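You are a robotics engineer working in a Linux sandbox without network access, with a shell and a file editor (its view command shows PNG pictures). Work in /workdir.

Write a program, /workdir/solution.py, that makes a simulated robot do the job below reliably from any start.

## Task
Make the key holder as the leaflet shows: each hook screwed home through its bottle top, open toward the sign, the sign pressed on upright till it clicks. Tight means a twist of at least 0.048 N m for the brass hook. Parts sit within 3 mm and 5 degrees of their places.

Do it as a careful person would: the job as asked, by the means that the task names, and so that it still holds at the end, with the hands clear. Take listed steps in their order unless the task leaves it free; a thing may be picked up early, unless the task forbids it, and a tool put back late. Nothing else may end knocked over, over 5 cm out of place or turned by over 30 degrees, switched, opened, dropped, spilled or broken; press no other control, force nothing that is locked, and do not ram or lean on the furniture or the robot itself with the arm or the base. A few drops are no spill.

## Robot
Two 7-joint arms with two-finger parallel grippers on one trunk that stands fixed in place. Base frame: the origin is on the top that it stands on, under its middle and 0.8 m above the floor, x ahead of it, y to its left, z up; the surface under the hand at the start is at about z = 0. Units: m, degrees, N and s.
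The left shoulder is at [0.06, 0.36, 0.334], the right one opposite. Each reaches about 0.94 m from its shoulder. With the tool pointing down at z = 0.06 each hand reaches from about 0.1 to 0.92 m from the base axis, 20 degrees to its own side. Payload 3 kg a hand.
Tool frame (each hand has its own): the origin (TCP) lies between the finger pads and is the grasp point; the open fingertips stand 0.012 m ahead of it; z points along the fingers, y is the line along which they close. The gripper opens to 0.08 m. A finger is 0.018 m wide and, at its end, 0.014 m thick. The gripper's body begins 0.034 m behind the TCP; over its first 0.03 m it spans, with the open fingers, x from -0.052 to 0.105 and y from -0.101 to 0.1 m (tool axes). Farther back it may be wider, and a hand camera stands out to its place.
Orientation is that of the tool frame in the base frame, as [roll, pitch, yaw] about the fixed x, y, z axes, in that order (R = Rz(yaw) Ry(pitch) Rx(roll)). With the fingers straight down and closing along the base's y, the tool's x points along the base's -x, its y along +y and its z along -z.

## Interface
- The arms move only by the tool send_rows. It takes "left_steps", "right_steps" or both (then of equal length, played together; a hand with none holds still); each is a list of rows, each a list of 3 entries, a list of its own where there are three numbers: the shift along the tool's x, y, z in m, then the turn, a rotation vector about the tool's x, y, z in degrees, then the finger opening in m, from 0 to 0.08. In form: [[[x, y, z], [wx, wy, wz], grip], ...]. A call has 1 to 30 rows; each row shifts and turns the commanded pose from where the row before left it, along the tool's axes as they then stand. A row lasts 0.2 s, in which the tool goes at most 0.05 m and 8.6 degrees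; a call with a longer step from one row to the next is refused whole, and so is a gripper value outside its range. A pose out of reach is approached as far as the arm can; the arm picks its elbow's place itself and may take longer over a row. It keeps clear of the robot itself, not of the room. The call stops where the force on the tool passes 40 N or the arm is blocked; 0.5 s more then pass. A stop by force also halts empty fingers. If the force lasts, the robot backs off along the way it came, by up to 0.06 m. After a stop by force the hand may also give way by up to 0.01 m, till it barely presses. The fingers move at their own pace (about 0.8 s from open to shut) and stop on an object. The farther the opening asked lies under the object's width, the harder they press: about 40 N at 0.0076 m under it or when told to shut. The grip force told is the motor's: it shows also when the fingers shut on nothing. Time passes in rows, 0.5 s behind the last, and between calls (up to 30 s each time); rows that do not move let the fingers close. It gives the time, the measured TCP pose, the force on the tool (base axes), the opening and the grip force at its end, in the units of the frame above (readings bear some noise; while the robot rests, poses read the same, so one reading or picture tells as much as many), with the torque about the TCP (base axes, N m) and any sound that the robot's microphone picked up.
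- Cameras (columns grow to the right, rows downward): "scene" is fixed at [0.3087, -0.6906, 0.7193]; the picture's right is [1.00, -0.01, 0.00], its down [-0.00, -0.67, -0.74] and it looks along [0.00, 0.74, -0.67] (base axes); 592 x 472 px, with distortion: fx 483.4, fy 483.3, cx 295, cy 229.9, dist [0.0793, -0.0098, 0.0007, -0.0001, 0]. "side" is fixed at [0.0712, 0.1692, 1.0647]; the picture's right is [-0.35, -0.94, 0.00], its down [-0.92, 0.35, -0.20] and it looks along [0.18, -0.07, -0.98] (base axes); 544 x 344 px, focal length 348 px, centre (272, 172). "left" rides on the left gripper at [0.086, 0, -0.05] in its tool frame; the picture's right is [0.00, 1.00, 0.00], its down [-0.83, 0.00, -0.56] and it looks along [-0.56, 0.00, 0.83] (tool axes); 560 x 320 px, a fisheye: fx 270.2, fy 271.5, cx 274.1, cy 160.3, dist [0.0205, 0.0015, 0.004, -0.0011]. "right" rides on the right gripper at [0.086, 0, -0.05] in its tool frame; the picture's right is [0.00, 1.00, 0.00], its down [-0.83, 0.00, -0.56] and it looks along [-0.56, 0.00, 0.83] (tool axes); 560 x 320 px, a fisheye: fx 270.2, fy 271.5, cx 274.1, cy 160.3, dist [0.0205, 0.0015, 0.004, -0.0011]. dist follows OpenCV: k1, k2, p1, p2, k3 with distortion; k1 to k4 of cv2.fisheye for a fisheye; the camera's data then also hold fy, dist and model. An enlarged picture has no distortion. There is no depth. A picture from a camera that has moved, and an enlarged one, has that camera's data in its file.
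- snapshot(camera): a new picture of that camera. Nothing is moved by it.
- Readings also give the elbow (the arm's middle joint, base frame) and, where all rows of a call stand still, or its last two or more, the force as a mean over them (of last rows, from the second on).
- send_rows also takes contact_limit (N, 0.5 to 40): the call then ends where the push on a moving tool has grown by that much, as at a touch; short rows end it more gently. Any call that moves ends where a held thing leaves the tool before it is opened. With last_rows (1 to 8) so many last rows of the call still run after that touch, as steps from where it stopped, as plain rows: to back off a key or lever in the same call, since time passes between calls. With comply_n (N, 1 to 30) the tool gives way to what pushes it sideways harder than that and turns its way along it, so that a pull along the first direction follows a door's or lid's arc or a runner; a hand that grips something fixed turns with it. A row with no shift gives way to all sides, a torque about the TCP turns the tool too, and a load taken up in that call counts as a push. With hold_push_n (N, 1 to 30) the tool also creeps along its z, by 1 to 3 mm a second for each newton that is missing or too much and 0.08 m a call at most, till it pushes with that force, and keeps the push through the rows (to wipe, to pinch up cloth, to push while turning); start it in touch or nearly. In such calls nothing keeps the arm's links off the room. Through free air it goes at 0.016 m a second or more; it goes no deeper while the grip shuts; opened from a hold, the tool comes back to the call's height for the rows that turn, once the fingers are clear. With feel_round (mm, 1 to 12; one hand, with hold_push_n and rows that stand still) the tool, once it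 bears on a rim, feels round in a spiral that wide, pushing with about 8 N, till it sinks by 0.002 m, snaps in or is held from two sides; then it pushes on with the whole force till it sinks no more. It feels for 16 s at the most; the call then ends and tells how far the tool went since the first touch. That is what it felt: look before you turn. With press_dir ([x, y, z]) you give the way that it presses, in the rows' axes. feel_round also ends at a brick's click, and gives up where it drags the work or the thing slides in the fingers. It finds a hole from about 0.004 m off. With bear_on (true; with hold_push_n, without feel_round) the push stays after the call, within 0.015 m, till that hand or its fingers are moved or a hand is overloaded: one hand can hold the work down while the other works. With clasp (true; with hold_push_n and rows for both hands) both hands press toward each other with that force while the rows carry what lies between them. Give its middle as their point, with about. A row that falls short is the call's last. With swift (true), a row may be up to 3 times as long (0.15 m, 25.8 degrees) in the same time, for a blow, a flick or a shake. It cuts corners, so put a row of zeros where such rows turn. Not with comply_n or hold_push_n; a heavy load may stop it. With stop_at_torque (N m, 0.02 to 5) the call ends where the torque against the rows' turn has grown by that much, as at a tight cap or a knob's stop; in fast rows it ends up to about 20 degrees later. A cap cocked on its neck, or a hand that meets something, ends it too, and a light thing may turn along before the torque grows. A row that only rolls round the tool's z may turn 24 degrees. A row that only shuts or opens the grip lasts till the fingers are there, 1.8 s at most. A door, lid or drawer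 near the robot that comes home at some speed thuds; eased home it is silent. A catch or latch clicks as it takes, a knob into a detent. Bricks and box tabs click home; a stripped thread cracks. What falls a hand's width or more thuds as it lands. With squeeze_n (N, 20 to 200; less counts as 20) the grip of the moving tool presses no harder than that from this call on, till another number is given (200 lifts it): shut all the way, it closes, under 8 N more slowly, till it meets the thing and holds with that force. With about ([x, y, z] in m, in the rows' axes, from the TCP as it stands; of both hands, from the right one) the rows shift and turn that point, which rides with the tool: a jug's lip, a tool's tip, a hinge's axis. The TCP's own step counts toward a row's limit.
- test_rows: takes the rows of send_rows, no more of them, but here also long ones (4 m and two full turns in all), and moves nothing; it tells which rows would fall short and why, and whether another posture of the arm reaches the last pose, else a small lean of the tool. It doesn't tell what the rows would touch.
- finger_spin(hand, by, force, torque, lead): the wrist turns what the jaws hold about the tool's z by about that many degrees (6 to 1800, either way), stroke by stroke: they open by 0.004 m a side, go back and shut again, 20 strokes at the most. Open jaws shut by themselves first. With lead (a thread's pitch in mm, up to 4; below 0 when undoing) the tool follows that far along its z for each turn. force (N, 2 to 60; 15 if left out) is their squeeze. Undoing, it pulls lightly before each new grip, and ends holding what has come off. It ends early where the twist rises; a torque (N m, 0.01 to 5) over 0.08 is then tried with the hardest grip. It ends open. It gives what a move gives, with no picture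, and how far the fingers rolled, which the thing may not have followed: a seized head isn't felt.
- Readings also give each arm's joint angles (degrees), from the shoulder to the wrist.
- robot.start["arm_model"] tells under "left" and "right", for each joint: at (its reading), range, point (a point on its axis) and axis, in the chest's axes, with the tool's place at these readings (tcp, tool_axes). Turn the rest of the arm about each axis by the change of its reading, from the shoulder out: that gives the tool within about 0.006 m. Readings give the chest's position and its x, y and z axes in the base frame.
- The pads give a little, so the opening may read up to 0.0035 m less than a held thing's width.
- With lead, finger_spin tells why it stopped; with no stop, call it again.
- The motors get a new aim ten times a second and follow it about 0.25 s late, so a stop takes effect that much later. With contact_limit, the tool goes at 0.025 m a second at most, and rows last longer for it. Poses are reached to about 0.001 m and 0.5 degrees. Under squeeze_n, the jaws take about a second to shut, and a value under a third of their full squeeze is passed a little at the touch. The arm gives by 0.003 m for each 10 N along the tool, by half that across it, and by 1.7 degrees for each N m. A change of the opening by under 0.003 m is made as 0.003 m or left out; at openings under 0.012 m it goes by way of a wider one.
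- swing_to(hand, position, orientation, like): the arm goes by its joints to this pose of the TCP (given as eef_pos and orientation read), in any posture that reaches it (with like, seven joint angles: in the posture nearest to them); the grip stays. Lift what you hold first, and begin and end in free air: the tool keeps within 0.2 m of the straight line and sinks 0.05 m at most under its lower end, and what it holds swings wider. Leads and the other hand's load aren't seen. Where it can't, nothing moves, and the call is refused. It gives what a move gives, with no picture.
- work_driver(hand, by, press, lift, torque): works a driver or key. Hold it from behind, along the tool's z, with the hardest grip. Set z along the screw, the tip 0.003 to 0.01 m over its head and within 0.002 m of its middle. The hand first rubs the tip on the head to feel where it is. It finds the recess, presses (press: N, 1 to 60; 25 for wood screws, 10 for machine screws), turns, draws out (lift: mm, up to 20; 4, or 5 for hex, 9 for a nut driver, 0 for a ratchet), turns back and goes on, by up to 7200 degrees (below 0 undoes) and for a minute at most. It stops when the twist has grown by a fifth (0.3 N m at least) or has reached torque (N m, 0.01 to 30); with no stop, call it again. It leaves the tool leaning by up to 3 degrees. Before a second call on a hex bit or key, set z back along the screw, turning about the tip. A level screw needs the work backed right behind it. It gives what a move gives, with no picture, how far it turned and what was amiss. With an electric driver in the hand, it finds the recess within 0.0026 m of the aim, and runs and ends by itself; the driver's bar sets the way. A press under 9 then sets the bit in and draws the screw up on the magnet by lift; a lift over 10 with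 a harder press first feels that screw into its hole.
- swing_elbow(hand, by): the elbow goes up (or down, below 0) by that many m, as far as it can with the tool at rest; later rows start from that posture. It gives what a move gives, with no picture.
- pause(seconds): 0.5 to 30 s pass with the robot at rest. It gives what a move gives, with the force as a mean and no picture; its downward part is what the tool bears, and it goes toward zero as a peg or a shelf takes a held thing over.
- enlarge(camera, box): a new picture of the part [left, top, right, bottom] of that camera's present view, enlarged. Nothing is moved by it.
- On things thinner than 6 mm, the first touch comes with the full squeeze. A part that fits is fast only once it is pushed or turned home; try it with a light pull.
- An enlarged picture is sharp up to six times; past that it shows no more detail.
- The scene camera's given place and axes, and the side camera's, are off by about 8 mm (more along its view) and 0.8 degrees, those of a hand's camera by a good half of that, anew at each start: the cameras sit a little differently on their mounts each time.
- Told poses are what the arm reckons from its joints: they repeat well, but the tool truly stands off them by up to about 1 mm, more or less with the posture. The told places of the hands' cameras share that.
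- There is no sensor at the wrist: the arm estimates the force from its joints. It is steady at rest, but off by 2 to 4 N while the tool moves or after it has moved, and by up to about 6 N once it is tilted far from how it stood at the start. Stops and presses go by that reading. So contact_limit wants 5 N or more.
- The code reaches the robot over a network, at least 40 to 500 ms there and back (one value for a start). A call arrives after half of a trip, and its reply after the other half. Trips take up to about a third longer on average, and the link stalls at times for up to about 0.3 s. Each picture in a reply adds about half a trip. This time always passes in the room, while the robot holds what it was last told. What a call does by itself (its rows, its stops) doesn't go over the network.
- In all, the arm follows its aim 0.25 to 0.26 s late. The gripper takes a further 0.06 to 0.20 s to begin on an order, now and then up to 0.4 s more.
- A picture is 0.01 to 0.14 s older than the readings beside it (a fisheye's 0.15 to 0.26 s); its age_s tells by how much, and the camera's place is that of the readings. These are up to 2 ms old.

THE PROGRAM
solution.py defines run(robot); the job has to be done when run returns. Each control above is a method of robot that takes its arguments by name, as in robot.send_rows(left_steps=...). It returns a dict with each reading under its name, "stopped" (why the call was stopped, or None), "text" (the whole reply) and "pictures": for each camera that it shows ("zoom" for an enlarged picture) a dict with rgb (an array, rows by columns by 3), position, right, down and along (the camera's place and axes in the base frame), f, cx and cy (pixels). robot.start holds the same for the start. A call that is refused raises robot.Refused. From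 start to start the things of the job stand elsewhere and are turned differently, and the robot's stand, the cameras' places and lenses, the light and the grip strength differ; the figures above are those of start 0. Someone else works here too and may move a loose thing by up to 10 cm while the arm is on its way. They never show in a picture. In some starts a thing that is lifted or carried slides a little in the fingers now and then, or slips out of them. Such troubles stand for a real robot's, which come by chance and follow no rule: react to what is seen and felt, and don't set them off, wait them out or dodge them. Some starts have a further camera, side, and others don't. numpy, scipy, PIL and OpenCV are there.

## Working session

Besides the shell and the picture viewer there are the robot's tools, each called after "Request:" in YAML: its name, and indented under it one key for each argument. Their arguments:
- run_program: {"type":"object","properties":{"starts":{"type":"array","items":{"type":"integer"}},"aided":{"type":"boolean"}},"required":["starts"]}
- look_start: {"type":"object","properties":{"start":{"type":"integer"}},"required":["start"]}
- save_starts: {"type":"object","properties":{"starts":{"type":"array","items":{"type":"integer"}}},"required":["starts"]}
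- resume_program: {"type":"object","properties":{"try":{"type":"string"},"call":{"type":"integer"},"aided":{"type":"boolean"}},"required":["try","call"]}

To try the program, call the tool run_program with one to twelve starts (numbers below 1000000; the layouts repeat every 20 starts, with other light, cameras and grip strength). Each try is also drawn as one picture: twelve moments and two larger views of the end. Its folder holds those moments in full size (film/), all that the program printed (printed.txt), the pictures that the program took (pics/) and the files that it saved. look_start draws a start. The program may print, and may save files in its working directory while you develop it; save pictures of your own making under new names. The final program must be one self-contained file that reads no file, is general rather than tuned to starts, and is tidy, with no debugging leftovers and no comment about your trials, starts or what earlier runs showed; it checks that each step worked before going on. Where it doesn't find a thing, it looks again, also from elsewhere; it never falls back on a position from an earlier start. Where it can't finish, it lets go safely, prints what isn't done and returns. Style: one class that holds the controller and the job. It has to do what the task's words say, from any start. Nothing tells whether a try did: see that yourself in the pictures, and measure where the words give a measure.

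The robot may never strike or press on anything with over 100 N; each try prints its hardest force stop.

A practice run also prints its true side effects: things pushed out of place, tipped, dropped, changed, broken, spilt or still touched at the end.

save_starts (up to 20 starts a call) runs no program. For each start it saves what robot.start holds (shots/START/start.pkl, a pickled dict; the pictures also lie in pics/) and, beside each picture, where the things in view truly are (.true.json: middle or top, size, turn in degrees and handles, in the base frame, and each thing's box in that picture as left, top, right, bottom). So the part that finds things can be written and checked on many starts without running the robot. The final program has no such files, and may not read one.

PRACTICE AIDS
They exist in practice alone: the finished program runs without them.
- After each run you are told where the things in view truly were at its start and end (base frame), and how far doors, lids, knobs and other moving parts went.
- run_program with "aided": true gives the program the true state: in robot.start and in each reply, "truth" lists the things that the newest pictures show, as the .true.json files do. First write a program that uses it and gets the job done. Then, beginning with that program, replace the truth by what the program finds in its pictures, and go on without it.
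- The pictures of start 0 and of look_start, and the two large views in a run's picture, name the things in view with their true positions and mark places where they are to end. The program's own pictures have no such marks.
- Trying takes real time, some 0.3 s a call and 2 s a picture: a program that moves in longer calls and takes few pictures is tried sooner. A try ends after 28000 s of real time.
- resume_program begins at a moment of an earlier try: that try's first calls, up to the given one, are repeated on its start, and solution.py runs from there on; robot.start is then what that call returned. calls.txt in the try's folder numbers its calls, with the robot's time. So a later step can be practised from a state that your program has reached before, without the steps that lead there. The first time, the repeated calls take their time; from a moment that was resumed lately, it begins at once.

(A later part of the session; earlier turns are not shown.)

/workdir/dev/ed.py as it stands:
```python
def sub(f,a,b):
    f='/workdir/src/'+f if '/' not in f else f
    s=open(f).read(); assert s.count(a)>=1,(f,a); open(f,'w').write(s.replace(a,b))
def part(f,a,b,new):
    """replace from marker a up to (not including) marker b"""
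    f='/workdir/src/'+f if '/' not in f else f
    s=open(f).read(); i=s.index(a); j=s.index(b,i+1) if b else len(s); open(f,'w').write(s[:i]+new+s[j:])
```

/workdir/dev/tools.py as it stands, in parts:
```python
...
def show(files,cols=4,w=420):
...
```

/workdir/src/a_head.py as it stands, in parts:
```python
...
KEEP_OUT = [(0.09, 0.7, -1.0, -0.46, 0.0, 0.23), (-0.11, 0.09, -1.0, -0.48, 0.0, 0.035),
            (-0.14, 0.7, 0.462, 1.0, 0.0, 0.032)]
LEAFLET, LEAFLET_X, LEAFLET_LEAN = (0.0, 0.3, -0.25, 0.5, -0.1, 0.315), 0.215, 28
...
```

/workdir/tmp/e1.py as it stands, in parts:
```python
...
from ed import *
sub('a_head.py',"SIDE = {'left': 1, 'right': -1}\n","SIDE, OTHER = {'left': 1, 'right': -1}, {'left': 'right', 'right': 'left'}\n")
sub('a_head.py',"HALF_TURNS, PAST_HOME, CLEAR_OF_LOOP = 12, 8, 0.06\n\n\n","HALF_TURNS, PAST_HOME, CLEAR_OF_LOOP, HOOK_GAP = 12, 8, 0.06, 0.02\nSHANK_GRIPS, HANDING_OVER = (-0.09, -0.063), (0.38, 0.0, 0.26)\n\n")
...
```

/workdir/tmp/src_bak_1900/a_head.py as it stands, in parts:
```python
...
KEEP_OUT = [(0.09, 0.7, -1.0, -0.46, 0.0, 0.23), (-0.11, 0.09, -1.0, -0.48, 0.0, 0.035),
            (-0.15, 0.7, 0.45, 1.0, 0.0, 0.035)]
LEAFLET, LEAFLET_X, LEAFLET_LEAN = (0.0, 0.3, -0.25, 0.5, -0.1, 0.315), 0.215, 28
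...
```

```bash
cd /workdir; grep -A28 -m1 "seat_top green" runs/037_start16/log.txt | cut -c1-260; echo;  grep -A36 -m1 "seat_top green" runs/037_start76/log.txt | cut -c1-260; echo; grep -A60 -m1 "mount_sign" runs/037_start72/log.txt | cut -c1-200; echo; grep -A12 -m1 "mount_sign" runs/035_start72/log.txt | cut -c1-200
```

```text
[207] == seat_top green call 94
[207]   refused 0 of 0 [] FAILED
[215]  #24 top green  [197.9 365.3  12. ] tilt 34.1 err [ 1.9  0.3 -1. ] ttilt 34 share 0.97 
[215]   refused 0 of 0 [] FAILED
[256]  #26 top green  [195.9 366.   12.9] tilt 30.4 err [-0.1  1.  -0.1] ttilt 34 share 0.92 
[256]   refused 0 of 0 [] FAILED
[293]     l 7 C at [196.8 372.1  26.7] off [-0.2  1.2  4.2] F [-2.6, -4.1, 9.9] w 0.0378 Tz 0.22 hd -131.9 STOP 7 (left
[294]     l 2 C at [197.1 373.   26. ] off [0.1 2.1 3.5] F [-3.6, -2.1, 11.2] w 0.0378 Tz 0.42 hd -130.8 stops so far: 1, the hardest at 40 N STOP 2 (left hand): the force on the tool passed its limit at 40 N (the readings are from after the stop); the command
[296] TROUBLE RuntimeError('the fingers met something at the green top')
[296] == -> False
[296] == seat_top green call 110
[296]   refused 0 of 0 [] FAILED
[299]  #28 top green  [196.3 366.   12.1] tilt 33.9 err [ 0.3  1.  -0.9] ttilt 34 share 0.91 
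[299]   refused 0 of 0 [] FAILED
[333]   refused 2 of 135 ['r [0.197 0.367 0.02 ] t11 [  0.7  286.45]', 'r [0.196 0.367 0.02 ] t35 [ 0.63 72.67]'] 
[340]  #30 top green  [197.9 364.7  12.1] tilt 33.8 err [ 1.9 -0.3 -0.9] ttilt 34 share 0.96 
[340]   refused 0 of 0 [] FAILED
[376]     r 7 C at [199.7 365.6  22.2] off [ 1.6 -0.   2.3] F [2.4, -1.7, 1.6] w 0.0378 Tz -0.03 hd 140.0 stops so far: 1, the hardest at 40 N
[378]  picked green right tilt 40 lean 63 heading 140 w 0.0304
[378]  put down
[389]     r 10 C at [245.3 263.8  31.4] off [0.1 0.6 5.2] F [-1.1, -0.7, -2.1] w 0.0304 Tz -0.01 hd 170.8 stops so far: 1, the hardest at 40 N STOP 10 (right
[392] == -> False
[392] == seat_top green call 133
[396]  #32 top green  [246.2 259.6  14.6] tilt 0.1 err [ 2.2 -0.4 -0.4] ttilt 0 share 0.97 
[404]     r 7 C at [246.3 259.5  25.2] off [ 0.1 -0.1 -0.7] F [0.7, -2.0, -1.3] w 0.0385 Tz -0.04 hd 179.9 stops so far: 1, the hardest at 40 N
[407]  picked green right tilt 0 lean 0 heading 180 w 0.0288
[410]  #33 top green held [275.2 -65.4  66.3] tilt 0.8 err [ 1.2 -0.4 -0.7] ttilt 0 share 1.00 slid [0.4 0.3 0.1]
[410]   seat [-0.   0.5  0.8] share 1.00
[414]     r 9 C at [274.1 -64.9  40.2] off [0.1 0.5 0.8] F [0.3, 0.2, 2.6] w 0.0288 Tz 0.02 hd 165.3 stops so far: 1, the hardest at 40 N

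[239] == seat_top green call 94
[239]   refused 0 of 0 [] FAILED
[249]  #24 top green  [196.1 365.3  12.8] tilt 34.0 err [ 0.1  0.3 -0.2] ttilt 34 share 0.95 
[249]   refused 0 of 0 [] FAILED
[288]   refused 2 of 168 ['r [0.196 0.367 0.02 ] t35 [ 0.63 72.63]', 'r [0.196 0.366 0.021] t11 [  0.7  286.43]'] 
[293]  #26 top green  [196.  365.   12.4] tilt 30.8 err [-0.  -0.  -0.6] ttilt 34 share 0.95 
[293]   refused 0 of 0 [] FAILED
[332]     l 7 C at [197.3 369.4  25.6] off [0.1 0.3 3.4] F [-0.9, -2.3, 8.4] w 0.039 Tz -0.08 hd -136.3 STOP 7 (left
[334]     l 1 C at [197.9 368.3  25. ] off [ 0.7 -0.8  2.8] F [0.3, -2.0, 10.0] w 0.039 Tz -0.02 hd -135.8 STOP 1 (left
[336] TROUBLE RuntimeError('the fingers met something at the green top')
[336] == -> False
[336] == seat_top green call 112
[336]   refused 0 of 0 [] FAILED
[340]  #28 top green  [196.1 364.9  12. ] tilt 33.5 err [ 0.1 -0.1 -1. ] ttilt 34 share 0.91 
[340]   refused 0 of 0 [] FAILED
[379]   refused 6 of 60 ['l [0.196 0.366 0.021] t40 [  0.21 155.39]', 'r [0.196 0.366 0.02 ] t11 [  0.7  286.44]'] 
[383]  #30 top green  [196.6 364.6  11.6] tilt 34.0 err [ 0.6 -0.4 -1.4] ttilt 34 share 0.97 
[383]   refused 0 of 0 [] FAILED
[416]     l 7 C at [210.5 364.5  31.9] off [12.9 -1.1 10.5] F [1.3, -0.2, 1.1] w 0.0378 Tz -0.11 hd 159.5 STOP 4 (left
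[417]     l 5 C at [209.1 364.9  31.4] off [11.5 -0.7 10. ] F [1.6, 0.4, 3.1] w 0.0378 Tz -0.11 hd 159.6 STOP 3 (left
[419]     l 4 C at [208.6 364.8  31.2] off [11.  -0.8  9.8] F [0.6, -0.4, 2.5] w 0.0378 Tz -0.07 hd 160.0 STOP 3 (left
[420] TROUBLE RuntimeError('the fingers met something at the green top')
[420] == -> False
[420] == seat_top green call 136
[420]   refused 0 of 0 [] FAILED
[424]  #32 top green  [196.5 364.4  11.5] tilt 34.1 err [ 0.5 -0.6 -1.5] ttilt 34 share 1.00 
[424]   refused 0 of 0 [] FAILED
[446]  #34 top green  [196.6 364.4  12. ] tilt 33.7 err [ 0.6 -0.6 -1. ] ttilt 34 share 0.97 
[446]   refused 0 of 0 [] FAILED
[473]     l 7 C at [196.9 364.4  20.9] off [-0.1 -0.8 -0.3] F [2.8, -0.4, 4.0] w 0.0371 Tz 0.01 hd 130.4 
[476]  picked green left tilt 40 lean 65 heading 130 w 0.0308
[476]  put down
[491]     l 10 C at [326.1 110.2  47.4] off [-0.2 -0.5  4.2] F [2.4, 1.6, 1.4] w 0.0308 Tz 0.14 hd 54.9 STOP 10 (left
[494] == -> False
[494] == seat_top green call 156
[501]  #36 top green  [322.8 110.3  32.3] tilt 0.2 err [ 0.8 -0.7 -0.7] ttilt 0 share 1.00 
[511]     l 7 C at [323.5 110.3  44. ] off [0.6 0.  0.4] F [1.7, 0.8, 1.6] w 0.0378 Tz -0.02 hd 150.2 

[403] == mount_sign sign call 182
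[403]   refused 0 of 0 [] FAILED
[408]  #42 sign  [ 299.4 -353.     7.7] tilt 12.3 yaw -179.0 err [-0.6 -4.  -5.3] ttilt 23 tyaw -179.0 share 0.64
[408]   refused 0 of 0 [] FAILED
[408]   refused 0 of 0 [] FAILED
[408]  slide free sign
[452]     l 11 C at [ 299.9 -354.8   35.4] off [ 0.4 -0.3 13.4] F [-0.3, -0.2, 1.1] w 0.0 Tz -0.01 hd 0.1 STOP 6 (left
[454]     l 9 C at [ 299.7 -355.1   35.4] off [ 0.2 -0.6 13.4] F [-0.6, -0.3, 0.3] w 0.0 Tz -0.05 hd 0.1 STOP 5 (left
[456]     l 8 {'hold_push_n': 6, 'press_dir': [-0.0, -1.2246467991473532e-16, 1.0], 'contact_limit': 15} at [ 285.7 -380.4   25.8] off [ 1.   0.7 -9.6] F [0.0, 3.4, 5.4] w 0.0 Tz -0.15 hd 0.1 
[456]   MOVED sign [ 0.3   -0.353  0.012] [ 0.292 -0.37   0.007] 0
[468]  #44 sign  [ 291.  -369.8    7.9] tilt 2.1 yaw -179.6 err [-1.   0.2  0.9] ttilt 0 tyaw -180.0 share 0.88
[480]  #46 sign  [ 292.  -369.1    7.1] tilt 0.8 yaw -179.7 err [-0.   0.9  0.1] ttilt 0 tyaw -180.0 share 0.84
[480]   refused 0 of 0 [] FAILED
[480]   refused 0 of 0 [] FAILED
[480]  slide free sign
[501]     l 11 C at [ 289.9 -374.4   28. ] off [ 0.6 -0.5  4.1] F [-0.3, 0.1, -0.1] w 0.0 Tz 0.13 hd 60.2 STOP 11 (left
[503]     l 4 {'hold_push_n': 6, 'press_dir': [0.25881904510252074, -1.2246467991473532e-16, 0.9659258262890682], 'contact_limit': 15} at [ 279.6 -384.6   27.6] off [ 0.3  0.4 -0.4] F [0.2, 2.9, 5.1] 
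[503]   MOVED sign [ 0.292 -0.37   0.007] [ 0.282 -0.38   0.007] 0
[515]  #48 sign  [ 281.2 -380.     7.6] tilt 0.5 yaw -179.5 err [-0.8 -0.   0.6] ttilt 0 tyaw -179.0 share 0.89
[519]   refused 3 of 31 ['l [ 0.244 -0.38   0.018] t0 [ 0.68 76.71]', 'l [ 0.244 -0.38   0.016] t0 [ 0.68 76.71]'] 
[532]     l 7 C at [ 281.3 -382.3   28. ] off [ 0.2 -2.2 11.4] F [-0.5, -0.4, 1.2] w 0.0382 Tz 0.05 hd -179.7 STOP 7 (left
[534]     l 3 C at [ 280.9 -381.4   27.5] off [-0.2 -1.3 10.9] F [0.7, -1.0, 1.0] w 0.0384 Tz 0.14 hd -179.7 STOP 3 (left
[535] TROUBLE RuntimeError('the fingers met something at the sign')
[535] == -> False
[535] == mount_sign sign call 225
[535]   refused 1 of 15 ['l [ 0.244 -0.38   0.018] t0 [ 0.68 76.71]'] 
[542]  #50 sign  [ 281.6 -379.4    6.7] tilt 0.5 yaw -179.7 err [-0.4  0.6 -0.3] ttilt 0 tyaw -179.0 share 0.88
[548]     l 7 C at [ 244.7 -380.7   27.5] off [ 0.7 -1.1 10.1] F [0.8, 0.4, 0.5] w 0.0376 Tz -0.15 hd 0.1 STOP 7 (left
[549]     l 3 C at [ 243.7 -380.5   27.7] off [-0.3 -0.9 10.3] F [0.0, 0.4, 1.0] w 0.0376 Tz 0.05 hd 0.3 STOP 3 (left
[551] TROUBLE RuntimeError('the fingers met something at the sign')
[551] == -> False
[551] == mount_sign sign call 236
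[558]  #52 sign  [ 281.5 -379.4    6.7] tilt 0.4 yaw -179.6 err [-0.5  0.6 -0.3] ttilt 0 tyaw -179.0 share 0.92
[564]     l 7 C at [ 318.7 -379.9   27.8] off [-0.3 -0.7  8.3] F [-0.1, 0.7, -1.5] w 0.0376 Tz 0.0 hd -179.4 STOP 7 (left
[565]     l 3 C at [ 318.6 -379.3   18.4] off [-0.4 -0.1 -1.1] F [-0.6, -0.7, 0.2] w 0.0376 Tz -0.05 hd -179.4 
[566]    shut w 0.0294
[567]  picked sign left tilt 0 lean 0 heading -180 w 0.0294
[567]  put down
[577]     l 10 C at [ 312.  -266.6   27.6] off [ 0.6 -1.1  3.6] F [-1.2, -2.2, 3.6] w 0.0294 Tz -0.04 hd -179.9 
[580] == -> False
[580] == mount_sign sign call 252
[586]  #54 sign  [ 273.8 -266.3   15. ] tilt 0.3 yaw -179.8 err [-1.2  0.7 -1. ] ttilt 0 tyaw -180.0 share 0.92
[593]     l 7 C at [ 236.8 -265.8   25.3] off [ 0.5  0.6 -0.5] F [-1.7, -0.7, 0.3] w 0.0384 Tz 0.28 hd 0.1 
[594]    shut w 0.0292
[595]  picked sign left tilt 0 lean 0 heading 0 w 0.0292
[598]  #55 sign held [279.8  11.1  83.5] tilt 0.4 yaw -90.4 err [-1.2  0.1 -1.5] ttilt 0 tyaw -90.0 share 0.93
[598]  #56 pegs (([-0.4,  0.9, -0.6]), (-89.99))
[606]     l 12 C at [326.2 -27.   44.8] off [ 0.1 -0.   1.7] F [-1.6, -1.0, 0.7] w 0.0292 Tz 0.09 hd 90.4 STOP 12 (left
[608]  #58 sign  [326.1  10.8  34.6] tilt 0.2 yaw -90.0 err [-0.9 -0.2 -0.4] ttilt 0 tyaw -90.0 share 0.94
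[613]    shut w 0.0
[618]     l 7 C at [326.2   9.4  54.5] off [ 0.1 -0.3  4.6] F [-1.0, -1.3, 0.8] w 0.0 Tz -0.09 hd 180.0 STOP 7 (left
[618]     l 2 {'contact_limit': 40} at [326.2   9.3  54.4] off [ 0.  -0.1  0.9] F [-1.1, -1.2, 2.5] w 0.0 Tz -0.09 hd 180.0 
[620]     l 2 {'contact_limit': 40} at [326.2   9.   54.4] off [ 0.  -0.4  1.9] F [-1.3, -0.8, 5.2] w 0.0 Tz -0.07 hd 180.0 
[620]     l 2 {'contact_limit': 40} at [326.2   9.   54.3] off [ 0.  -0.4  2.8] F [-1.6, 0.7, 8.3] w 0.0 Tz -0.09 hd 180.0 
[622]     l 2 {'contact_limit': 40} at [326.3   9.   54.3] off [ 0.1 -0.4  3.8] F [-1.7, 1.8, 11.6] w 0.0 Tz -0.08 hd 180.0 
[622]     l 2 {'contact_limit': 40} at [326.3   8.9  54.2] off [ 0.1 -0.5  4.7] F [-1.9, 2.2, 14.2] w 0.0 Tz -0.09 hd 180.0 
[623]     l 2 {'contact_limit': 40} at [326.3   8.9  54.2] off [ 0.1 -0.5  5.7] F [-1.8, -0.2, 16.3] w 0.0 Tz -0.07 hd 180.0 
[624]     l 2 {'contact_limit': 40} at [326.3   8.9  54.1] off [ 0.1 -0.5  6.6] F [-2.0, 0.7, 19.2] w 0.0 Tz -0.07 hd 180.0 
[625]     l 2 {'contact_limit': 40} at [326.    9.3  53.3] off [-0.2 -0.1  6.8] F [-3.0, 1.9, 20.2] w 0.0 Tz -0.03 hd 180.0 heard: snap
[627] == -> True
[627] == fix_hook red hook call 288

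[265] == mount_sign sign call 181
[265]   refused 0 of 0 [] FAILED
[269]  #42 sign  NONE truth [0.3, -0.349, 0.013] share 0.58
[269]  search sign
[272]   noticed sign [ 298.8 -355.     6.8] tilt 0.0 yaw -0.3 err [-1.2 -6.  -6.2] ttilt 23 tyaw -179.0
[272]   refused 0 of 0 [] FAILED
[278]  #45 sign  NONE truth [0.3, -0.349, 0.013] share -1.00
[278]  search sign
[282]   noticed sign [ 297.9 -355.9    6.8] tilt 0.0 yaw -0.3 err [-2.1 -6.9 -6.2] ttilt 23 tyaw -179.0
[282]   refused 0 of 0 [] FAILED
[297]  #48 sign  [ 299.6 -349.1   11.6] tilt 19.5 yaw -179.2 err [-0.4 -0.1 -1.4] ttilt 23 tyaw -179.0 share 0.92
[297]   refused 3 of 28 ['l [ 0.262 -0.354  0.023] t3 [ 0.67 75.55]', 'l [ 0.3   -0.353  0.024] t3 [  0.68 252.84]'] 
[308]  #50 sign  [ 300.1 -349.4   10.3] tilt 22.8 yaw -179.1 err [ 0.1 -0.4 -2.7] ttilt 23 tyaw -179.0 share 0.88
```

View /workdir/runs/037_start16/film.png

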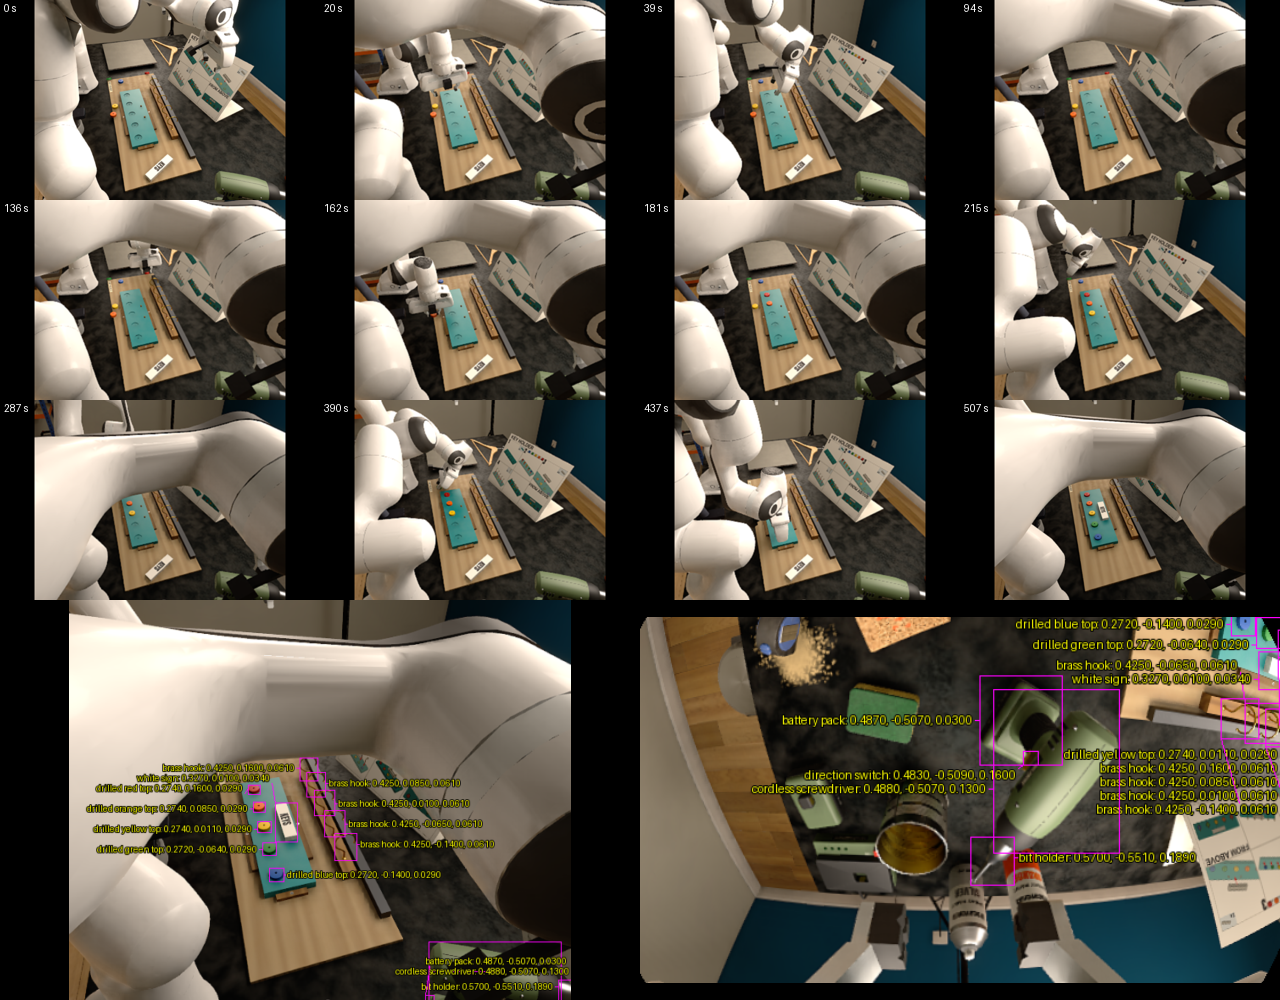

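```bash
cd /workdir; python3 - <<'E'
import sys; sys.path.insert(0,'dev')
from ed import *
sub('a_head.py','(-0.14, 0.7, 0.462, 1.0, 0.0, 0.032)','(-0.15, 0.7, 0.45, 1.0, 0.0, 0.035)')
E
sed -n 1,300p src/c_camera.py
```

```text
    # ---- Cameras ----

    @staticmethod
    def told_camera(picture):
        pose = np.eye(4)
        pose[:3, :3] = Rotation.from_matrix(np.c_[picture['right'], picture['down'], picture['along']]).as_matrix()
        pose[:3, 3] = picture['position']
        return pose

    def project(self, picture, points):
        x, y, z = np.moveaxis(self.carry(np.linalg.inv(picture['eye']), points), -1, 0)
        if picture.get('model') == 'fisheye':
            aside = np.maximum(np.hypot(x, y), 1e-9)
            angle = np.arctan2(aside, z)
            scale = angle * (1 + sum(k * angle ** (2 * n + 2) for n, k in enumerate(picture['dist']))) / aside
        else:
            scale = 1 / np.maximum(z, 1e-3)
        return np.stack([picture['cx'] + picture['f'] * scale * x,
                         picture['cy'] + picture.get('fy', picture['f']) * scale * y], -1)

    @staticmethod
    def sight(picture, pixel):
        """The direction in which a pixel of an enlarged picture looks."""
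        ray = picture['eye'][:3, :3] @ (pixel[0] - picture['cx'], pixel[1] - picture['cy'], picture['f'])
        return ray / np.linalg.norm(ray)

    def at_height(self, picture, pixel, height):
        eye, ray = picture['eye'][:3, 3], self.sight(picture, pixel)
        return eye + ray * (height - eye[2]) / ray[2]

    @staticmethod
    def pixels_per_metre(picture, point):
        return picture['f'] / np.linalg.norm(point - picture['eye'][:3, 3])

    @staticmethod
    def sample(image, pixels):
        pixels = np.asarray(pixels, np.float32)
        return cv2.remap(image, pixels[..., 0], pixels[..., 1], cv2.INTER_LINEAR)

    def photo(self, points=None):
        """A picture of the working hand's camera: all its view, or the part round some points, enlarged."""
        hand = self.hand
        if points is None:
            reply = self.robot.snapshot(camera=hand)
            picture = reply['pictures'][hand]
        else:
            eye = self.measured(hand) @ self.mount[hand] @ self.mount_error[hand]
            pixels = self.project({**self.lens[hand], 'eye': eye}, points)
            limit = np.array(self.lens[hand]['rgb'].shape[1::-1]) - 1
            side = np.clip(np.ptp(pixels, axis=0).max(), 70, limit.min())
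            corner = np.clip((pixels.min(0) + pixels.max(0) - side) / 2, 0, limit - side)
            reply = self.robot.enlarge(camera=hand, box=[int(edge) for edge in (*corner, *(corner + side))])
            picture = reply['pictures']['zoom']
        self.reading.update(reply)
        return {**picture, 'eye': self.told_camera(picture) @ self.mount_error[hand], 'tool': self.measured(hand)}

    def viewpoint(self, hand, target, distance, heading, lean):
        """The pose of the tool from which its camera looks straight at a target."""
        tool = self.downward((0, 0, 0), heading, lean)
        tool[:3, 3] = target - self.carry(tool @ self.mount[hand], (0, 0, distance))
        return tool

    def plan_view(self, picture, frame, size, step):
        """What a picture shows of a frame's xy plane, true to scale, and the place of each of its cells."""
        xs, ys = (np.arange(-round(side / 2 / step), round(side / 2 / step) + 1) * step for side in size)
        places = self.carry(frame, np.stack([*np.meshgrid(xs, ys), np.zeros((len(ys), len(xs)))], -1))
        shrink = self.pixels_per_metre(picture, frame[:3, 3]) * step
        image = cv2.GaussianBlur(picture['rgb'], (0, 0), shrink / 2) if shrink > 1.5 else picture['rgb']
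        return self.sample(image, self.project(picture, places)), places

    def likeness(self, rgb, tint, leniency=0.0):
        """From 0 to 1, how well each pixel has a colour."""
        hue, leeway, least = tint
        hsv = cv2.cvtColor(rgb.astype(np.float32) / 255, cv2.COLOR_RGB2HSV)
        leeway = leeway * (1 + leniency) * (0.6 + 0.8 * hsv[..., 1])
        return (np.clip(1.5 - np.abs(self.wrapped(hsv[..., 0] - hue)) / leeway, 0, 1)
                * np.clip((hsv[..., 1] - least * (1 - leniency / 2)) / 0.15 + 0.5, 0, 1)
                * np.clip(hsv[..., 2] / 0.05 - 1, 0, 1)).astype(np.float32)

    @staticmethod
    def contrast(picture):
        """The picture in colours in which shading counts less than a change of hue."""
        lab = cv2.cvtColor(picture['rgb'].astype(np.float32) / 255, cv2.COLOR_RGB2Lab)
        return lab * np.float32((0.6, 1, 1))

    def find_hole(self, picture, point, radius, leeway, tint):
        """The pixel of a hole with the tint all round it, within leeway of where a point shows. Else None."""
        scale = self.pixels_per_metre(picture, point)
        zoom = 4 / (radius * scale)
        half = int(leeway * scale * zoom) + 10
        steps = np.arange(-half, half + 1) / zoom
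        pixels = self.project(picture, point) + np.stack(np.meshgrid(steps, steps), -1)
        image = cv2.GaussianBlur(picture['rgb'], (0, 0), 0.5 / zoom) if zoom < 0.7 else picture['rgb']
        patch = self.sample(image, pixels).astype(np.float32)
        smooth = cv2.GaussianBlur(patch, (0, 0), 1.5)
        around = np.array([np.roll(smooth, np.round(shift[1::-1]).astype(int), (0, 1))
                           for shift in self.ring(8.5, count=12)])
        brighter = np.maximum(np.linalg.norm(around, axis=3), np.linalg.norm(smooth, axis=2))
        score = np.min(np.linalg.norm(around - smooth, axis=3) / (brighter + 1), 0)
        score *= np.mean([self.likeness(shifted, tint, 1.0) for shifted in around], 0)
        row, column = np.add(np.unravel_index(score[9:-9, 9:-9].argmax(), score[9:-9, 9:-9].shape), 9)
        if score[row, column] < 0.15:
            return None
        near, rim = np.s_[row - 7:row + 8, column - 7:column + 8], np.median(around[:, row, column], 0)
        inward = smooth[row, column] - rim
        weights = np.clip(2 * (patch[near] - rim) @ inward / (inward @ inward + 1e-6) - 0.4, 1e-6, 1)[..., None]
        return (pixels[near] * weights).sum((0, 1)) / weights.sum()

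    # ---- Fitting outlines to pictures ----

    @staticmethod
    def closed(corners):
        return np.stack([corners, np.roll(corners, -1, 0)], 1)

    @staticmethod
    def dotted(pieces):
        """Points along the straight pieces of an outline, with its direction at each."""
        lengths = np.linalg.norm(pieces[:, 1] - pieces[:, 0], axis=1)
        counts = np.ceil(lengths / (2 * MM)).astype(int)
        shares = np.concatenate([(np.arange(count) + 0.5) / count for count in counts])[:, None]
        first, last = np.repeat(pieces, counts, 0).transpose(1, 0, 2)
        return first + (last - first) * shares, (last - first) / np.repeat(lengths, counts)[:, None]

    def silhouette(self, picture, pose, profile, count=48):
        """The outline, in its own frame, of a turned part with a profile of (radius, height)."""
        points = np.vstack([self.ring(radius, height, count) for radius, height in profile])
        pixels = self.project(picture, self.carry(pose, points)).astype(np.float32)
        return self.closed(points[cv2.convexHull(pixels, returnPoints=False)[:, 0]])

    def in_view(self, picture, points):
        """Which points lie inside the picture and clear of the fingers in it."""
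        pixels = self.project(picture, points)
        size = picture['rgb'].shape[1::-1]
        covered = np.zeros(size[::-1], np.uint8)
        half = self.width() / 2 - MM
        for side in (1, -1):
            for solid in ((-0.0095, 0.0095, half, half + 0.017, -0.008, FINGERTIP + MM),
                          (-0.011, 0.011, half + 0.002, half + 0.028, -0.034, -0.006)):
                corners = self.project(picture, self.carry(picture['tool'], self.filled(solid, 1) * (1, side, 1)))
                cv2.fillConvexPoly(covered, cv2.convexHull(corners.astype(np.int32)), 1)
        inside = np.clip(pixels, 3, np.subtract(size, 4))
        return np.all(inside == pixels, -1) & (covered[inside[..., 1].astype(int), inside[..., 0].astype(int)] == 0)

    def edges(self, picture, image, points, tangents, reach):
        """Across the outline at each point, the strongest edge within reach: its pixel, normal and strength."""
        pixels = self.project(picture, points)
        along = self.project(picture, points + 0.1 * MM * tangents) - pixels
        along /= np.linalg.norm(along, axis=1, keepdims=True) + 1e-9
        normals = along[:, ::-1] * (1, -1)
        offsets = np.arange(-np.ceil(2 * reach) - 2, np.ceil(2 * reach) + 3) / 2
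        across = pixels[:, None] + offsets[:, None] * normals[:, None]
        profiles = np.mean([self.sample(image, across + slide * along[:, None]) for slide in (-1.5, 0, 1.5)], 0)
        slopes = np.linalg.norm(profiles[:, 2:] - profiles[:, :-2], axis=2)
        best = (slopes * (1 - 0.4 * (offsets[1:-1] / offsets[-1]) ** 2))[:, 1:-1].argmax(1) + 1
        before, peak, after = (slopes[np.arange(len(best)), best + shift] for shift in (-1, 0, 1))
        between = np.clip((after - before) / (2 * np.maximum(2 * peak - before - after, 1e-6)), -1, 1)
        return pixels + (offsets[best + 1] + between / 2)[:, None] * normals, normals, peak

    def fit(self, picture, guess, outline, slack, reaches, start=None):
        """The pose at which a part's outline lies on the picture's edges, and the share of it that does.

        Slack tells how far the pose may be off the guess: in mm along its axes and in degrees about them.
        """
        image = cv2.GaussianBlur(self.contrast(picture), (0, 0), 0.8)
        step = self.between(guess, guess if start is None else start)
        change, slack = np.r_[step[:3, 3] / MM, self.turn_of(step)], np.array(slack, float)
        scale = self.pixels_per_metre(picture, guess[:3, 3]) * MM
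        noise = max(0.12 * scale, 0.35)

        def placed(change):
            return guess @ self.pose(change[:3] * MM, change[3:])

        for reach in reaches:
            points, tangents = self.dotted(outline(placed(change)))
            seen = self.in_view(picture, self.carry(placed(change), points))
            if seen.sum() < 0.3 * len(seen):
                return guess, 0.0
            points, tangents = points[seen], tangents[seen] @ placed(change)[:3, :3].T
            found, normals, strength = self.edges(picture, image, self.carry(placed(change), points), tangents,
                                                  reach * scale)
            trust = np.clip(strength / np.median(strength), 0, 1) * 20 / len(points)

            def misses(change):
                return np.sum((self.project(picture, self.carry(placed(change), points)) - found) * normals, 1) / noise

            for _ in range(3):
                miss = misses(change)
                slopes = np.array([(misses(change + nudge) - miss) / 0.01 for nudge in 0.01 * np.eye(6)])
                weighted = slopes * trust / (1 + (miss / max(1.5, reach * scale / noise / 3)) ** 2)
                change = change - np.linalg.solve(weighted @ slopes.T + np.diag(slack ** -2),
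                                                  weighted @ miss + change / slack ** 2)
        return placed(change), np.mean((np.abs(misses(change)) < 2) & (strength > 0.7))

    def best_of(self, picture, poses, points, tangents, walls):
        """Of many poses, the one that puts most of an outline on edges; a point counts where its wall shows."""
        scale = self.pixels_per_metre(picture, poses[0, :3, 3]) * MM
        image = cv2.GaussianBlur(self.contrast(picture), (0, 0), 0.45 * scale)
        axes = poses[:, :3, :3].transpose(0, 2, 1)
        places = points @ axes + poses[:, None, :3, 3]
        pixels = self.project(picture, places)
        along = self.project(picture, places + MM * tangents @ axes) - pixels
        along /= np.linalg.norm(along, axis=2, keepdims=True) + 1e-9
        down, right = (self.sample(slope, pixels) * scale for slope in np.gradient(image, axis=(0, 1)))
        strength = np.linalg.norm(right * along[..., 1:] - down * along[..., :1], axis=2)
        shown = np.sum((walls @ axes) * (picture['eye'][:3, 3] - places), 2) > 0
        return poses[np.argmax(np.sum(shown * strength / (strength + 6), 1) / (shown.sum(1) + 4))]

    def top_outline(self, picture, pose, sunk):
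        """The outline of a top and its hole; of one that may be sunk in a seat, without its foot."""
        outer = self.silhouette(picture, pose, TOP_PROFILE)
        if sunk:
            outer = outer[outer[..., 2].min(1) > TOP_HEIGHT / 2]
        return np.vstack([outer, self.closed(self.ring(TOP_HOLE, TOP_HEIGHT, 16))])

    def fit_top(self, picture, colour, guess, leeway, tilts, slack, sunk=False):
        """The pose of a top in an enlarged picture: first by its hole, then by its outline. None if it isn't there."""
        face = self.carry(guess, (0, 0, TOP_HEIGHT))
        hole = self.find_hole(picture, face, TOP_HOLE, leeway, TOPS[colour])
        if hole is None:
            return None
        eye, ray = picture['eye'][:3, 3], self.sight(picture, hole)
        faces = eye + np.outer(np.linalg.norm(face - eye) + np.linspace(-leeway, leeway, 9), ray)
        turns = self.filled((-tilts, tilts, -tilts, tilts, 0, 0), 6)
        turns = np.array([guess @ self.pose(turn=turn) for turn in turns if np.linalg.norm(turn) <= tilts + 4])
        poses = np.repeat(turns, len(faces), 0)
        poses[:, :3, 3] = np.tile(faces, (len(turns), 1)) - TOP_HEIGHT * poses[:, :3, 2]
        circle = self.ring(1.0, count=32)
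        rims = np.vstack([self.ring(*TOP_PROFILE[2], 32), self.ring(*TOP_PROFILE[0], 32)])
        start = self.best_of(picture, poses, rims, np.tile(np.cross(UP, circle), (2, 1)),
                             np.vstack([np.tile(UP, (32, 1)), circle * (not sunk)]))
        pose, share = self.fit(picture, guess, lambda pose: self.top_outline(picture, pose, sunk), slack,
                               (1.3, 0.9, 0.6, 0.45), start)
        return pose if share > 0.6 else None

    def fit_seat(self, picture, colour):
        """The frame of a seat's floor from an enlarged picture, or None if it doesn't show."""
        guess = self.seat(colour)
        hole = self.find_hole(picture, guess[:3, 3], PILOT_RADIUS, 0.005, TEAL)
        if hole is None:
            return None
        guess[:3, 3] = self.at_height(picture, hole, guess[2, 3])
        outline = np.vstack([self.closed(self.ring(PILOT_RADIUS, 0.0, 24)),
                             self.closed(self.ring(SEAT_RADIUS, PLAQUE[5] - SEAT_FLOOR))])
        return self.fit(picture, guess, lambda pose: outline, (1, 1, 0.5, 0.05, 0.05, 0.01), (0.5, 0.35, 0.3))[0]

    def fit_pegs(self, picture):
        """The frame in which the sign lies on the plaque, from the two pegs in a picture. None if one doesn't show."""
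        guess, places = self.sign_place(), []
        for side in (1, -1):
            foot = guess @ self.pose((side * PEG_Y, 0, 0))
            view, cells = self.plan_view(picture, self.raised(foot, 0.004), (0.026, 0.026), 0.25 * MM)
            lab = self.contrast({'rgb': view})
            brown = cv2.filter2D(lab[..., 1] - np.median(lab[..., 1]), -1, self.disc(17))[26:-26, 26:-26]
            if brown.max() < 8:
                return None
            start = foot.copy()
            start[:2, 3] = cells[26:-26, 26:-26].reshape(-1, 3)[brown.argmax(), :2]
            pose, share = self.fit(picture, start, lambda pose: self.silhouette(picture, pose, PEG_PROFILE),
                                   (2, 2, 0.05, 0.05, 0.05, 0.01), (1.2, 0.8, 0.5))
            if share < 0.5:
                return None
            places.append(pose[:3, 3])
        eye, along = picture['eye'][:3, 3], places[0] - places[1]
        stretch = 2 * PEG_Y / np.linalg.norm(along)
        if abs(stretch - 1) > 0.03:
            return None
        return self.pose(eye + (np.mean(places, 0) - eye) * stretch, np.degrees(np.arctan2(along[1], along[0])) * UP)

    @staticmethod
    def disc(radius):
        rows, columns = np.ogrid[-radius:radius + 1, -radius:radius + 1]
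        inside = (np.hypot(rows, columns) <= radius).astype(np.float32)
        return inside / inside.sum()

    def drawing(self, outlines, heading, half, step):
        """Filled outlines, turned by a heading, on a square of cells about their origin."""
        canvas = np.zeros((8 * half + 4,) * 2, np.uint8)
        turned = self.pose(turn=heading * UP)[:2, :2]
        for outline in outlines:
            cv2.fillPoly(canvas, [np.round(outline @ turned.T * 4 / step + 4 * half + 1.5).astype(np.int32)], 255)
        return cv2.resize(canvas, (2 * half + 1,) * 2, interpolation=cv2.INTER_AREA).astype(np.float32) / 255

    def sign_outline(self):
        face = self.filled(SIGN[:4] + (SIGN[5],) * 2, 1)[[0, 1, 3, 2]]
        return np.vstack([self.closed(face)] + [self.closed(np.c_[letter, np.full(len(letter), SIGN[5])])
                                                for letter in LETTERS])

    def fit_sign(self, picture, guesses, slack):
        """The pose of the sign: first by its word, near one of the guesses, then by all its edges. Else None."""
        step, best = 0.5 * MM, (0.55, None, None)
        for guess in guesses:
            view, cells = self.plan_view(picture, guess @ self.pose((0, 0, SIGN[5])), (0.08, 0.08), step)
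            for heading in np.add.outer((0, 180), np.arange(-12, 13, 4)).ravel():
                word = self.drawing(LETTERS, heading, 50, step)[22:-22]
                match = cv2.matchTemplate(-view[..., 1].astype(np.float32), word, cv2.TM_CCOEFF_NORMED)
                row, column = np.unravel_index(match.argmax(), match.shape)
                if match.max() > best[0]:
                    start = guess @ self.pose(turn=heading * UP)
                    start[:3, 3] = cells[row + 28, column + 50] - SIGN[5] * guess[:3, 2]
                    best = (match.max(), start, heading)
```

```bash
cd /workdir; sed -n 300,312p src/c_camera.py; python3 - <<'E'
import sys; sys.path.insert(0,'dev')
from tools import *
show(['runs/037_start72/d042_sign.pkl','runs/035_start72/d042_sign.pkl','runs/035_start72/d045_sign.pkl','runs/035_start72/d048_sign.pkl'],2,700)
E
grep -h "#.* sign" runs/*_start{12,32,72}/log.txt | cut -c1-140 | grep -v held | head -50
```

```text
                    best = (match.max(), start, heading)
        if best[1] is None:
            return None
        outline = self.sign_outline()
        pose, share = self.fit(picture, best[1], lambda pose: outline, slack, (1.5, 1.2, 1.0, 0.8, 0.6))
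        return pose if share > 0.6 else None

    def hook_outline(self, picture, pose):
        """The edges of a hook, in its own frame, that the wire itself doesn't hide from the camera."""
        eye = self.carry(np.linalg.inv(pose), picture['eye'][:3, 3])
        wire = np.vstack([np.linspace(first, last, int(np.linalg.norm(last - first) / (2 * MM)) + 1, endpoint=False)
                          for first, last in zip(WIRE, WIRE[1:])] + [WIRE[-1:]])
        pieces = self.closed(wire)[:-1]
[308]  #38 sign  [ 300.3 -348.    12.2] tilt 22.4 yaw -179.0 err [ 0.3  1.  -0.8] ttilt 23 tyaw -179.0 share 0.90
[323]  #40 sign  [ 301.3 -348.5   12.7] tilt 23.3 yaw -179.1 err [ 1.3  0.5 -0.3] ttilt 23 tyaw -179.0 share 0.88
[337]  #42 sign  [ 301.2 -348.4   12.6] tilt 23.3 yaw -179.1 err [ 1.2  0.6 -0.4] ttilt 23 tyaw -179.0 share 0.88
[351]  #44 sign  [ 301.3 -348.4   12.9] tilt 23.3 yaw -179.0 err [ 1.3  0.6 -0.1] ttilt 23 tyaw -179.0 share 0.86
[366]  #46 sign  [ 301.2 -348.4   12.6] tilt 23.3 yaw -179.0 err [ 1.2  0.6 -0.4] ttilt 23 tyaw -179.0 share 0.88
[380]  #48 sign  [ 301.3 -348.5   12.8] tilt 23.3 yaw -179.0 err [ 1.3  0.5 -0.2] ttilt 23 tyaw -179.0 share 0.88
[394]  #50 sign  [ 301.2 -348.2   12.9] tilt 23.1 yaw -179.0 err [ 1.2  0.8 -0.1] ttilt 23 tyaw -179.0 share 0.85
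[408]  #52 sign  [ 301.2 -348.2   12.8] tilt 23.1 yaw -179.0 err [ 1.2  0.8 -0.2] ttilt 23 tyaw -179.0 share 0.87
[422]  #54 sign  [ 301.4 -348.3   12.8] tilt 23.3 yaw -179.1 err [ 1.4  0.7 -0.2] ttilt 23 tyaw -179.0 share 0.87
[436]  #56 sign  [ 301.2 -348.4   12.8] tilt 23.1 yaw -179.0 err [ 1.2  0.6 -0.2] ttilt 23 tyaw -179.0 share 0.88
[451]  #58 sign  [ 301.3 -348.4   12.7] tilt 23.2 yaw -179.0 err [ 1.3  0.6 -0.3] ttilt 23 tyaw -179.0 share 0.87
[465]  #60 sign  [ 301.3 -348.4   12.6] tilt 23.1 yaw -179.0 err [ 1.3  0.6 -0.4] ttilt 23 tyaw -179.0 share 0.86
[479]  #62 sign  [ 301.3 -348.3   12.7] tilt 23.0 yaw -179.0 err [ 1.3  0.7 -0.3] ttilt 23 tyaw -179.0 share 0.87
[494]  #64 sign  [ 301.4 -348.4   12.7] tilt 23.2 yaw -179.0 err [ 1.4  0.6 -0.3] ttilt 23 tyaw -179.0 share 0.86
[508]  #66 sign  [ 301.1 -348.3   13. ] tilt 23.3 yaw -179.0 err [1.1 0.7 0. ] ttilt 23 tyaw -179.0 share 0.88
[522]  #68 sign  [ 301.3 -348.4   12.7] tilt 23.2 yaw -179.0 err [ 1.3  0.6 -0.3] ttilt 23 tyaw -179.0 share 0.87
[536]  #70 sign  [ 301.2 -348.2   12.4] tilt 23.3 yaw -179.0 err [ 1.2  0.8 -0.6] ttilt 23 tyaw -179.0 share 0.86
[551]  #72 sign  [ 301.2 -348.4   12.8] tilt 23.1 yaw -179.0 err [ 1.2  0.6 -0.2] ttilt 23 tyaw -179.0 share 0.87
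[565]  #74 sign  [ 301.5 -348.5   12.6] tilt 23.1 yaw -179.0 err [ 1.5  0.5 -0.4] ttilt 23 tyaw -179.0 share 0.87
[580]  #76 sign  [ 301.3 -348.3   12.5] tilt 23.1 yaw -179.0 err [ 1.3  0.7 -0.5] ttilt 23 tyaw -179.0 share 0.87
[594]  #78 sign  [ 301.4 -348.4   12.6] tilt 23.1 yaw -179.0 err [ 1.4  0.6 -0.4] ttilt 23 tyaw -179.0 share 0.87
[609]  #80 sign  [ 301.4 -348.3   12.6] tilt 23.1 yaw -179.0 err [ 1.4  0.7 -0.4] ttilt 23 tyaw -179.0 share 0.87
[623]  #82 sign  [ 301.4 -348.2   12.7] tilt 23.3 yaw -179.1 err [ 1.4  0.8 -0.3] ttilt 23 tyaw -179.0 share 0.86
[637]  #84 sign  [ 301.4 -348.3   12.7] tilt 23.1 yaw -179.0 err [ 1.4  0.7 -0.3] ttilt 23 tyaw -179.0 share 0.87
[651]  #86 sign  [ 301.3 -348.2   12.6] tilt 23.2 yaw -179.0 err [ 1.3  0.8 -0.4] ttilt 23 tyaw -179.0 share 0.86
[665]  #88 sign  [ 301.2 -348.2   12.9] tilt 23.1 yaw -179.0 err [ 1.2  0.8 -0.1] ttilt 23 tyaw -179.0 share 0.87
[678]  #90 sign  [ 301.1 -348.4   12.6] tilt 23.3 yaw -179.0 err [ 1.1  0.6 -0.4] ttilt 23 tyaw -179.0 share 0.87
[692]  #92 sign  [ 301.2 -348.2   12.7] tilt 23.0 yaw -179.0 err [ 1.2  0.8 -0.3] ttilt 23 tyaw -179.0 share 0.85
[706]  #94 sign  [ 301.4 -348.3   12.7] tilt 23.1 yaw -179.0 err [ 1.4  0.7 -0.3] ttilt 23 tyaw -179.0 share 0.87
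[720]  #96 sign  [ 301.5 -348.1   12.7] tilt 23.4 yaw -179.0 err [ 1.5  0.9 -0.3] ttilt 23 tyaw -179.0 share 0.87
[734]  #98 sign  [ 301.1 -348.2   12.5] tilt 23.3 yaw -179.0 err [ 1.1  0.8 -0.5] ttilt 23 tyaw -179.0 share 0.87
[749]  #100 sign  [ 301.2 -348.2   12.9] tilt 23.2 yaw -179.0 err [ 1.2  0.8 -0.1] ttilt 23 tyaw -179.0 share 0.88
[763]  #102 sign  [ 301.2 -348.2   12.6] tilt 23.2 yaw -179.0 err [ 1.2  0.8 -0.4] ttilt 23 tyaw -179.0 share 0.86
[777]  #104 sign  [ 301.3 -348.4   12.6] tilt 23.3 yaw -179.0 err [ 1.3  0.6 -0.4] ttilt 23 tyaw -179.0 share 0.87
[790]  #106 sign  [ 301.2 -348.2   12.6] tilt 23.1 yaw -179.0 err [ 1.2  0.8 -0.4] ttilt 23 tyaw -179.0 share 0.87
[804]  #108 sign  [ 301.5 -348.2   12.6] tilt 23.1 yaw -179.0 err [ 1.5  0.8 -0.4] ttilt 23 tyaw -179.0 share 0.85
[819]  #110 sign  [ 301.3 -348.3   12.6] tilt 23.3 yaw -179.0 err [ 1.3  0.7 -0.4] ttilt 23 tyaw -179.0 share 0.87
[834]  #112 sign  [ 301.2 -348.4   12.7] tilt 23.2 yaw -179.0 err [ 1.2  0.6 -0.3] ttilt 23 tyaw -179.0 share 0.86
[848]  #114 sign  [ 301.2 -348.4   12.6] tilt 23.1 yaw -179.0 err [ 1.2  0.6 -0.4] ttilt 23 tyaw -179.0 share 0.87
[861]  #116 sign  [ 301.2 -348.4   12.5] tilt 23.3 yaw -179.0 err [ 1.2  0.6 -0.5] ttilt 23 tyaw -179.0 share 0.87
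[875]  #118 sign  [ 301.3 -348.3   12.8] tilt 23.4 yaw -179.0 err [ 1.3  0.7 -0.2] ttilt 23 tyaw -179.0 share 0.87
[889]  #120 sign  [ 301.3 -348.3   12.6] tilt 23.0 yaw -179.0 err [ 1.3  0.7 -0.4] ttilt 23 tyaw -179.0 share 0.85
[903]  #122 sign  [ 301.4 -348.3   12.7] tilt 23.2 yaw -179.0 err [ 1.4  0.7 -0.3] ttilt 23 tyaw -179.0 share 0.87
[918]  #124 sign  [ 301.2 -348.2   12.5] tilt 23.2 yaw -179.0 err [ 1.2  0.8 -0.5] ttilt 23 tyaw -179.0 share 0.87
[932]  #126 sign  [ 301.5 -348.4   12.8] tilt 23.2 yaw -179.0 err [ 1.5  0.6 -0.2] ttilt 23 tyaw -179.0 share 0.87
[946]  #128 sign  [ 301.3 -348.3   12.7] tilt 23.3 yaw -179.0 err [ 1.3  0.7 -0.3] ttilt 23 tyaw -179.0 share 0.88
[960]  #130 sign  [ 301.2 -348.4   12.5] tilt 23.2 yaw -179.0 err [ 1.2  0.6 -0.5] ttilt 23 tyaw -179.0 share 0.87
[975]  #132 sign  [ 301.3 -348.1   12.8] tilt 23.2 yaw -179.0 err [ 1.3  0.9 -0.2] ttilt 23 tyaw -179.0 share 0.87
[989]  #134 sign  [ 301.3 -348.4   12.6] tilt 23.3 yaw -179.0 err [ 1.3  0.6 -0.4] ttilt 23 tyaw -179.0 share 0.87
[1003]  #136 sign  [ 301.3 -348.3   12.5] tilt 23.1 yaw -179.0 err [ 1.3  0.7 -0.5] ttilt 23 tyaw -179.0 share 0.86
```

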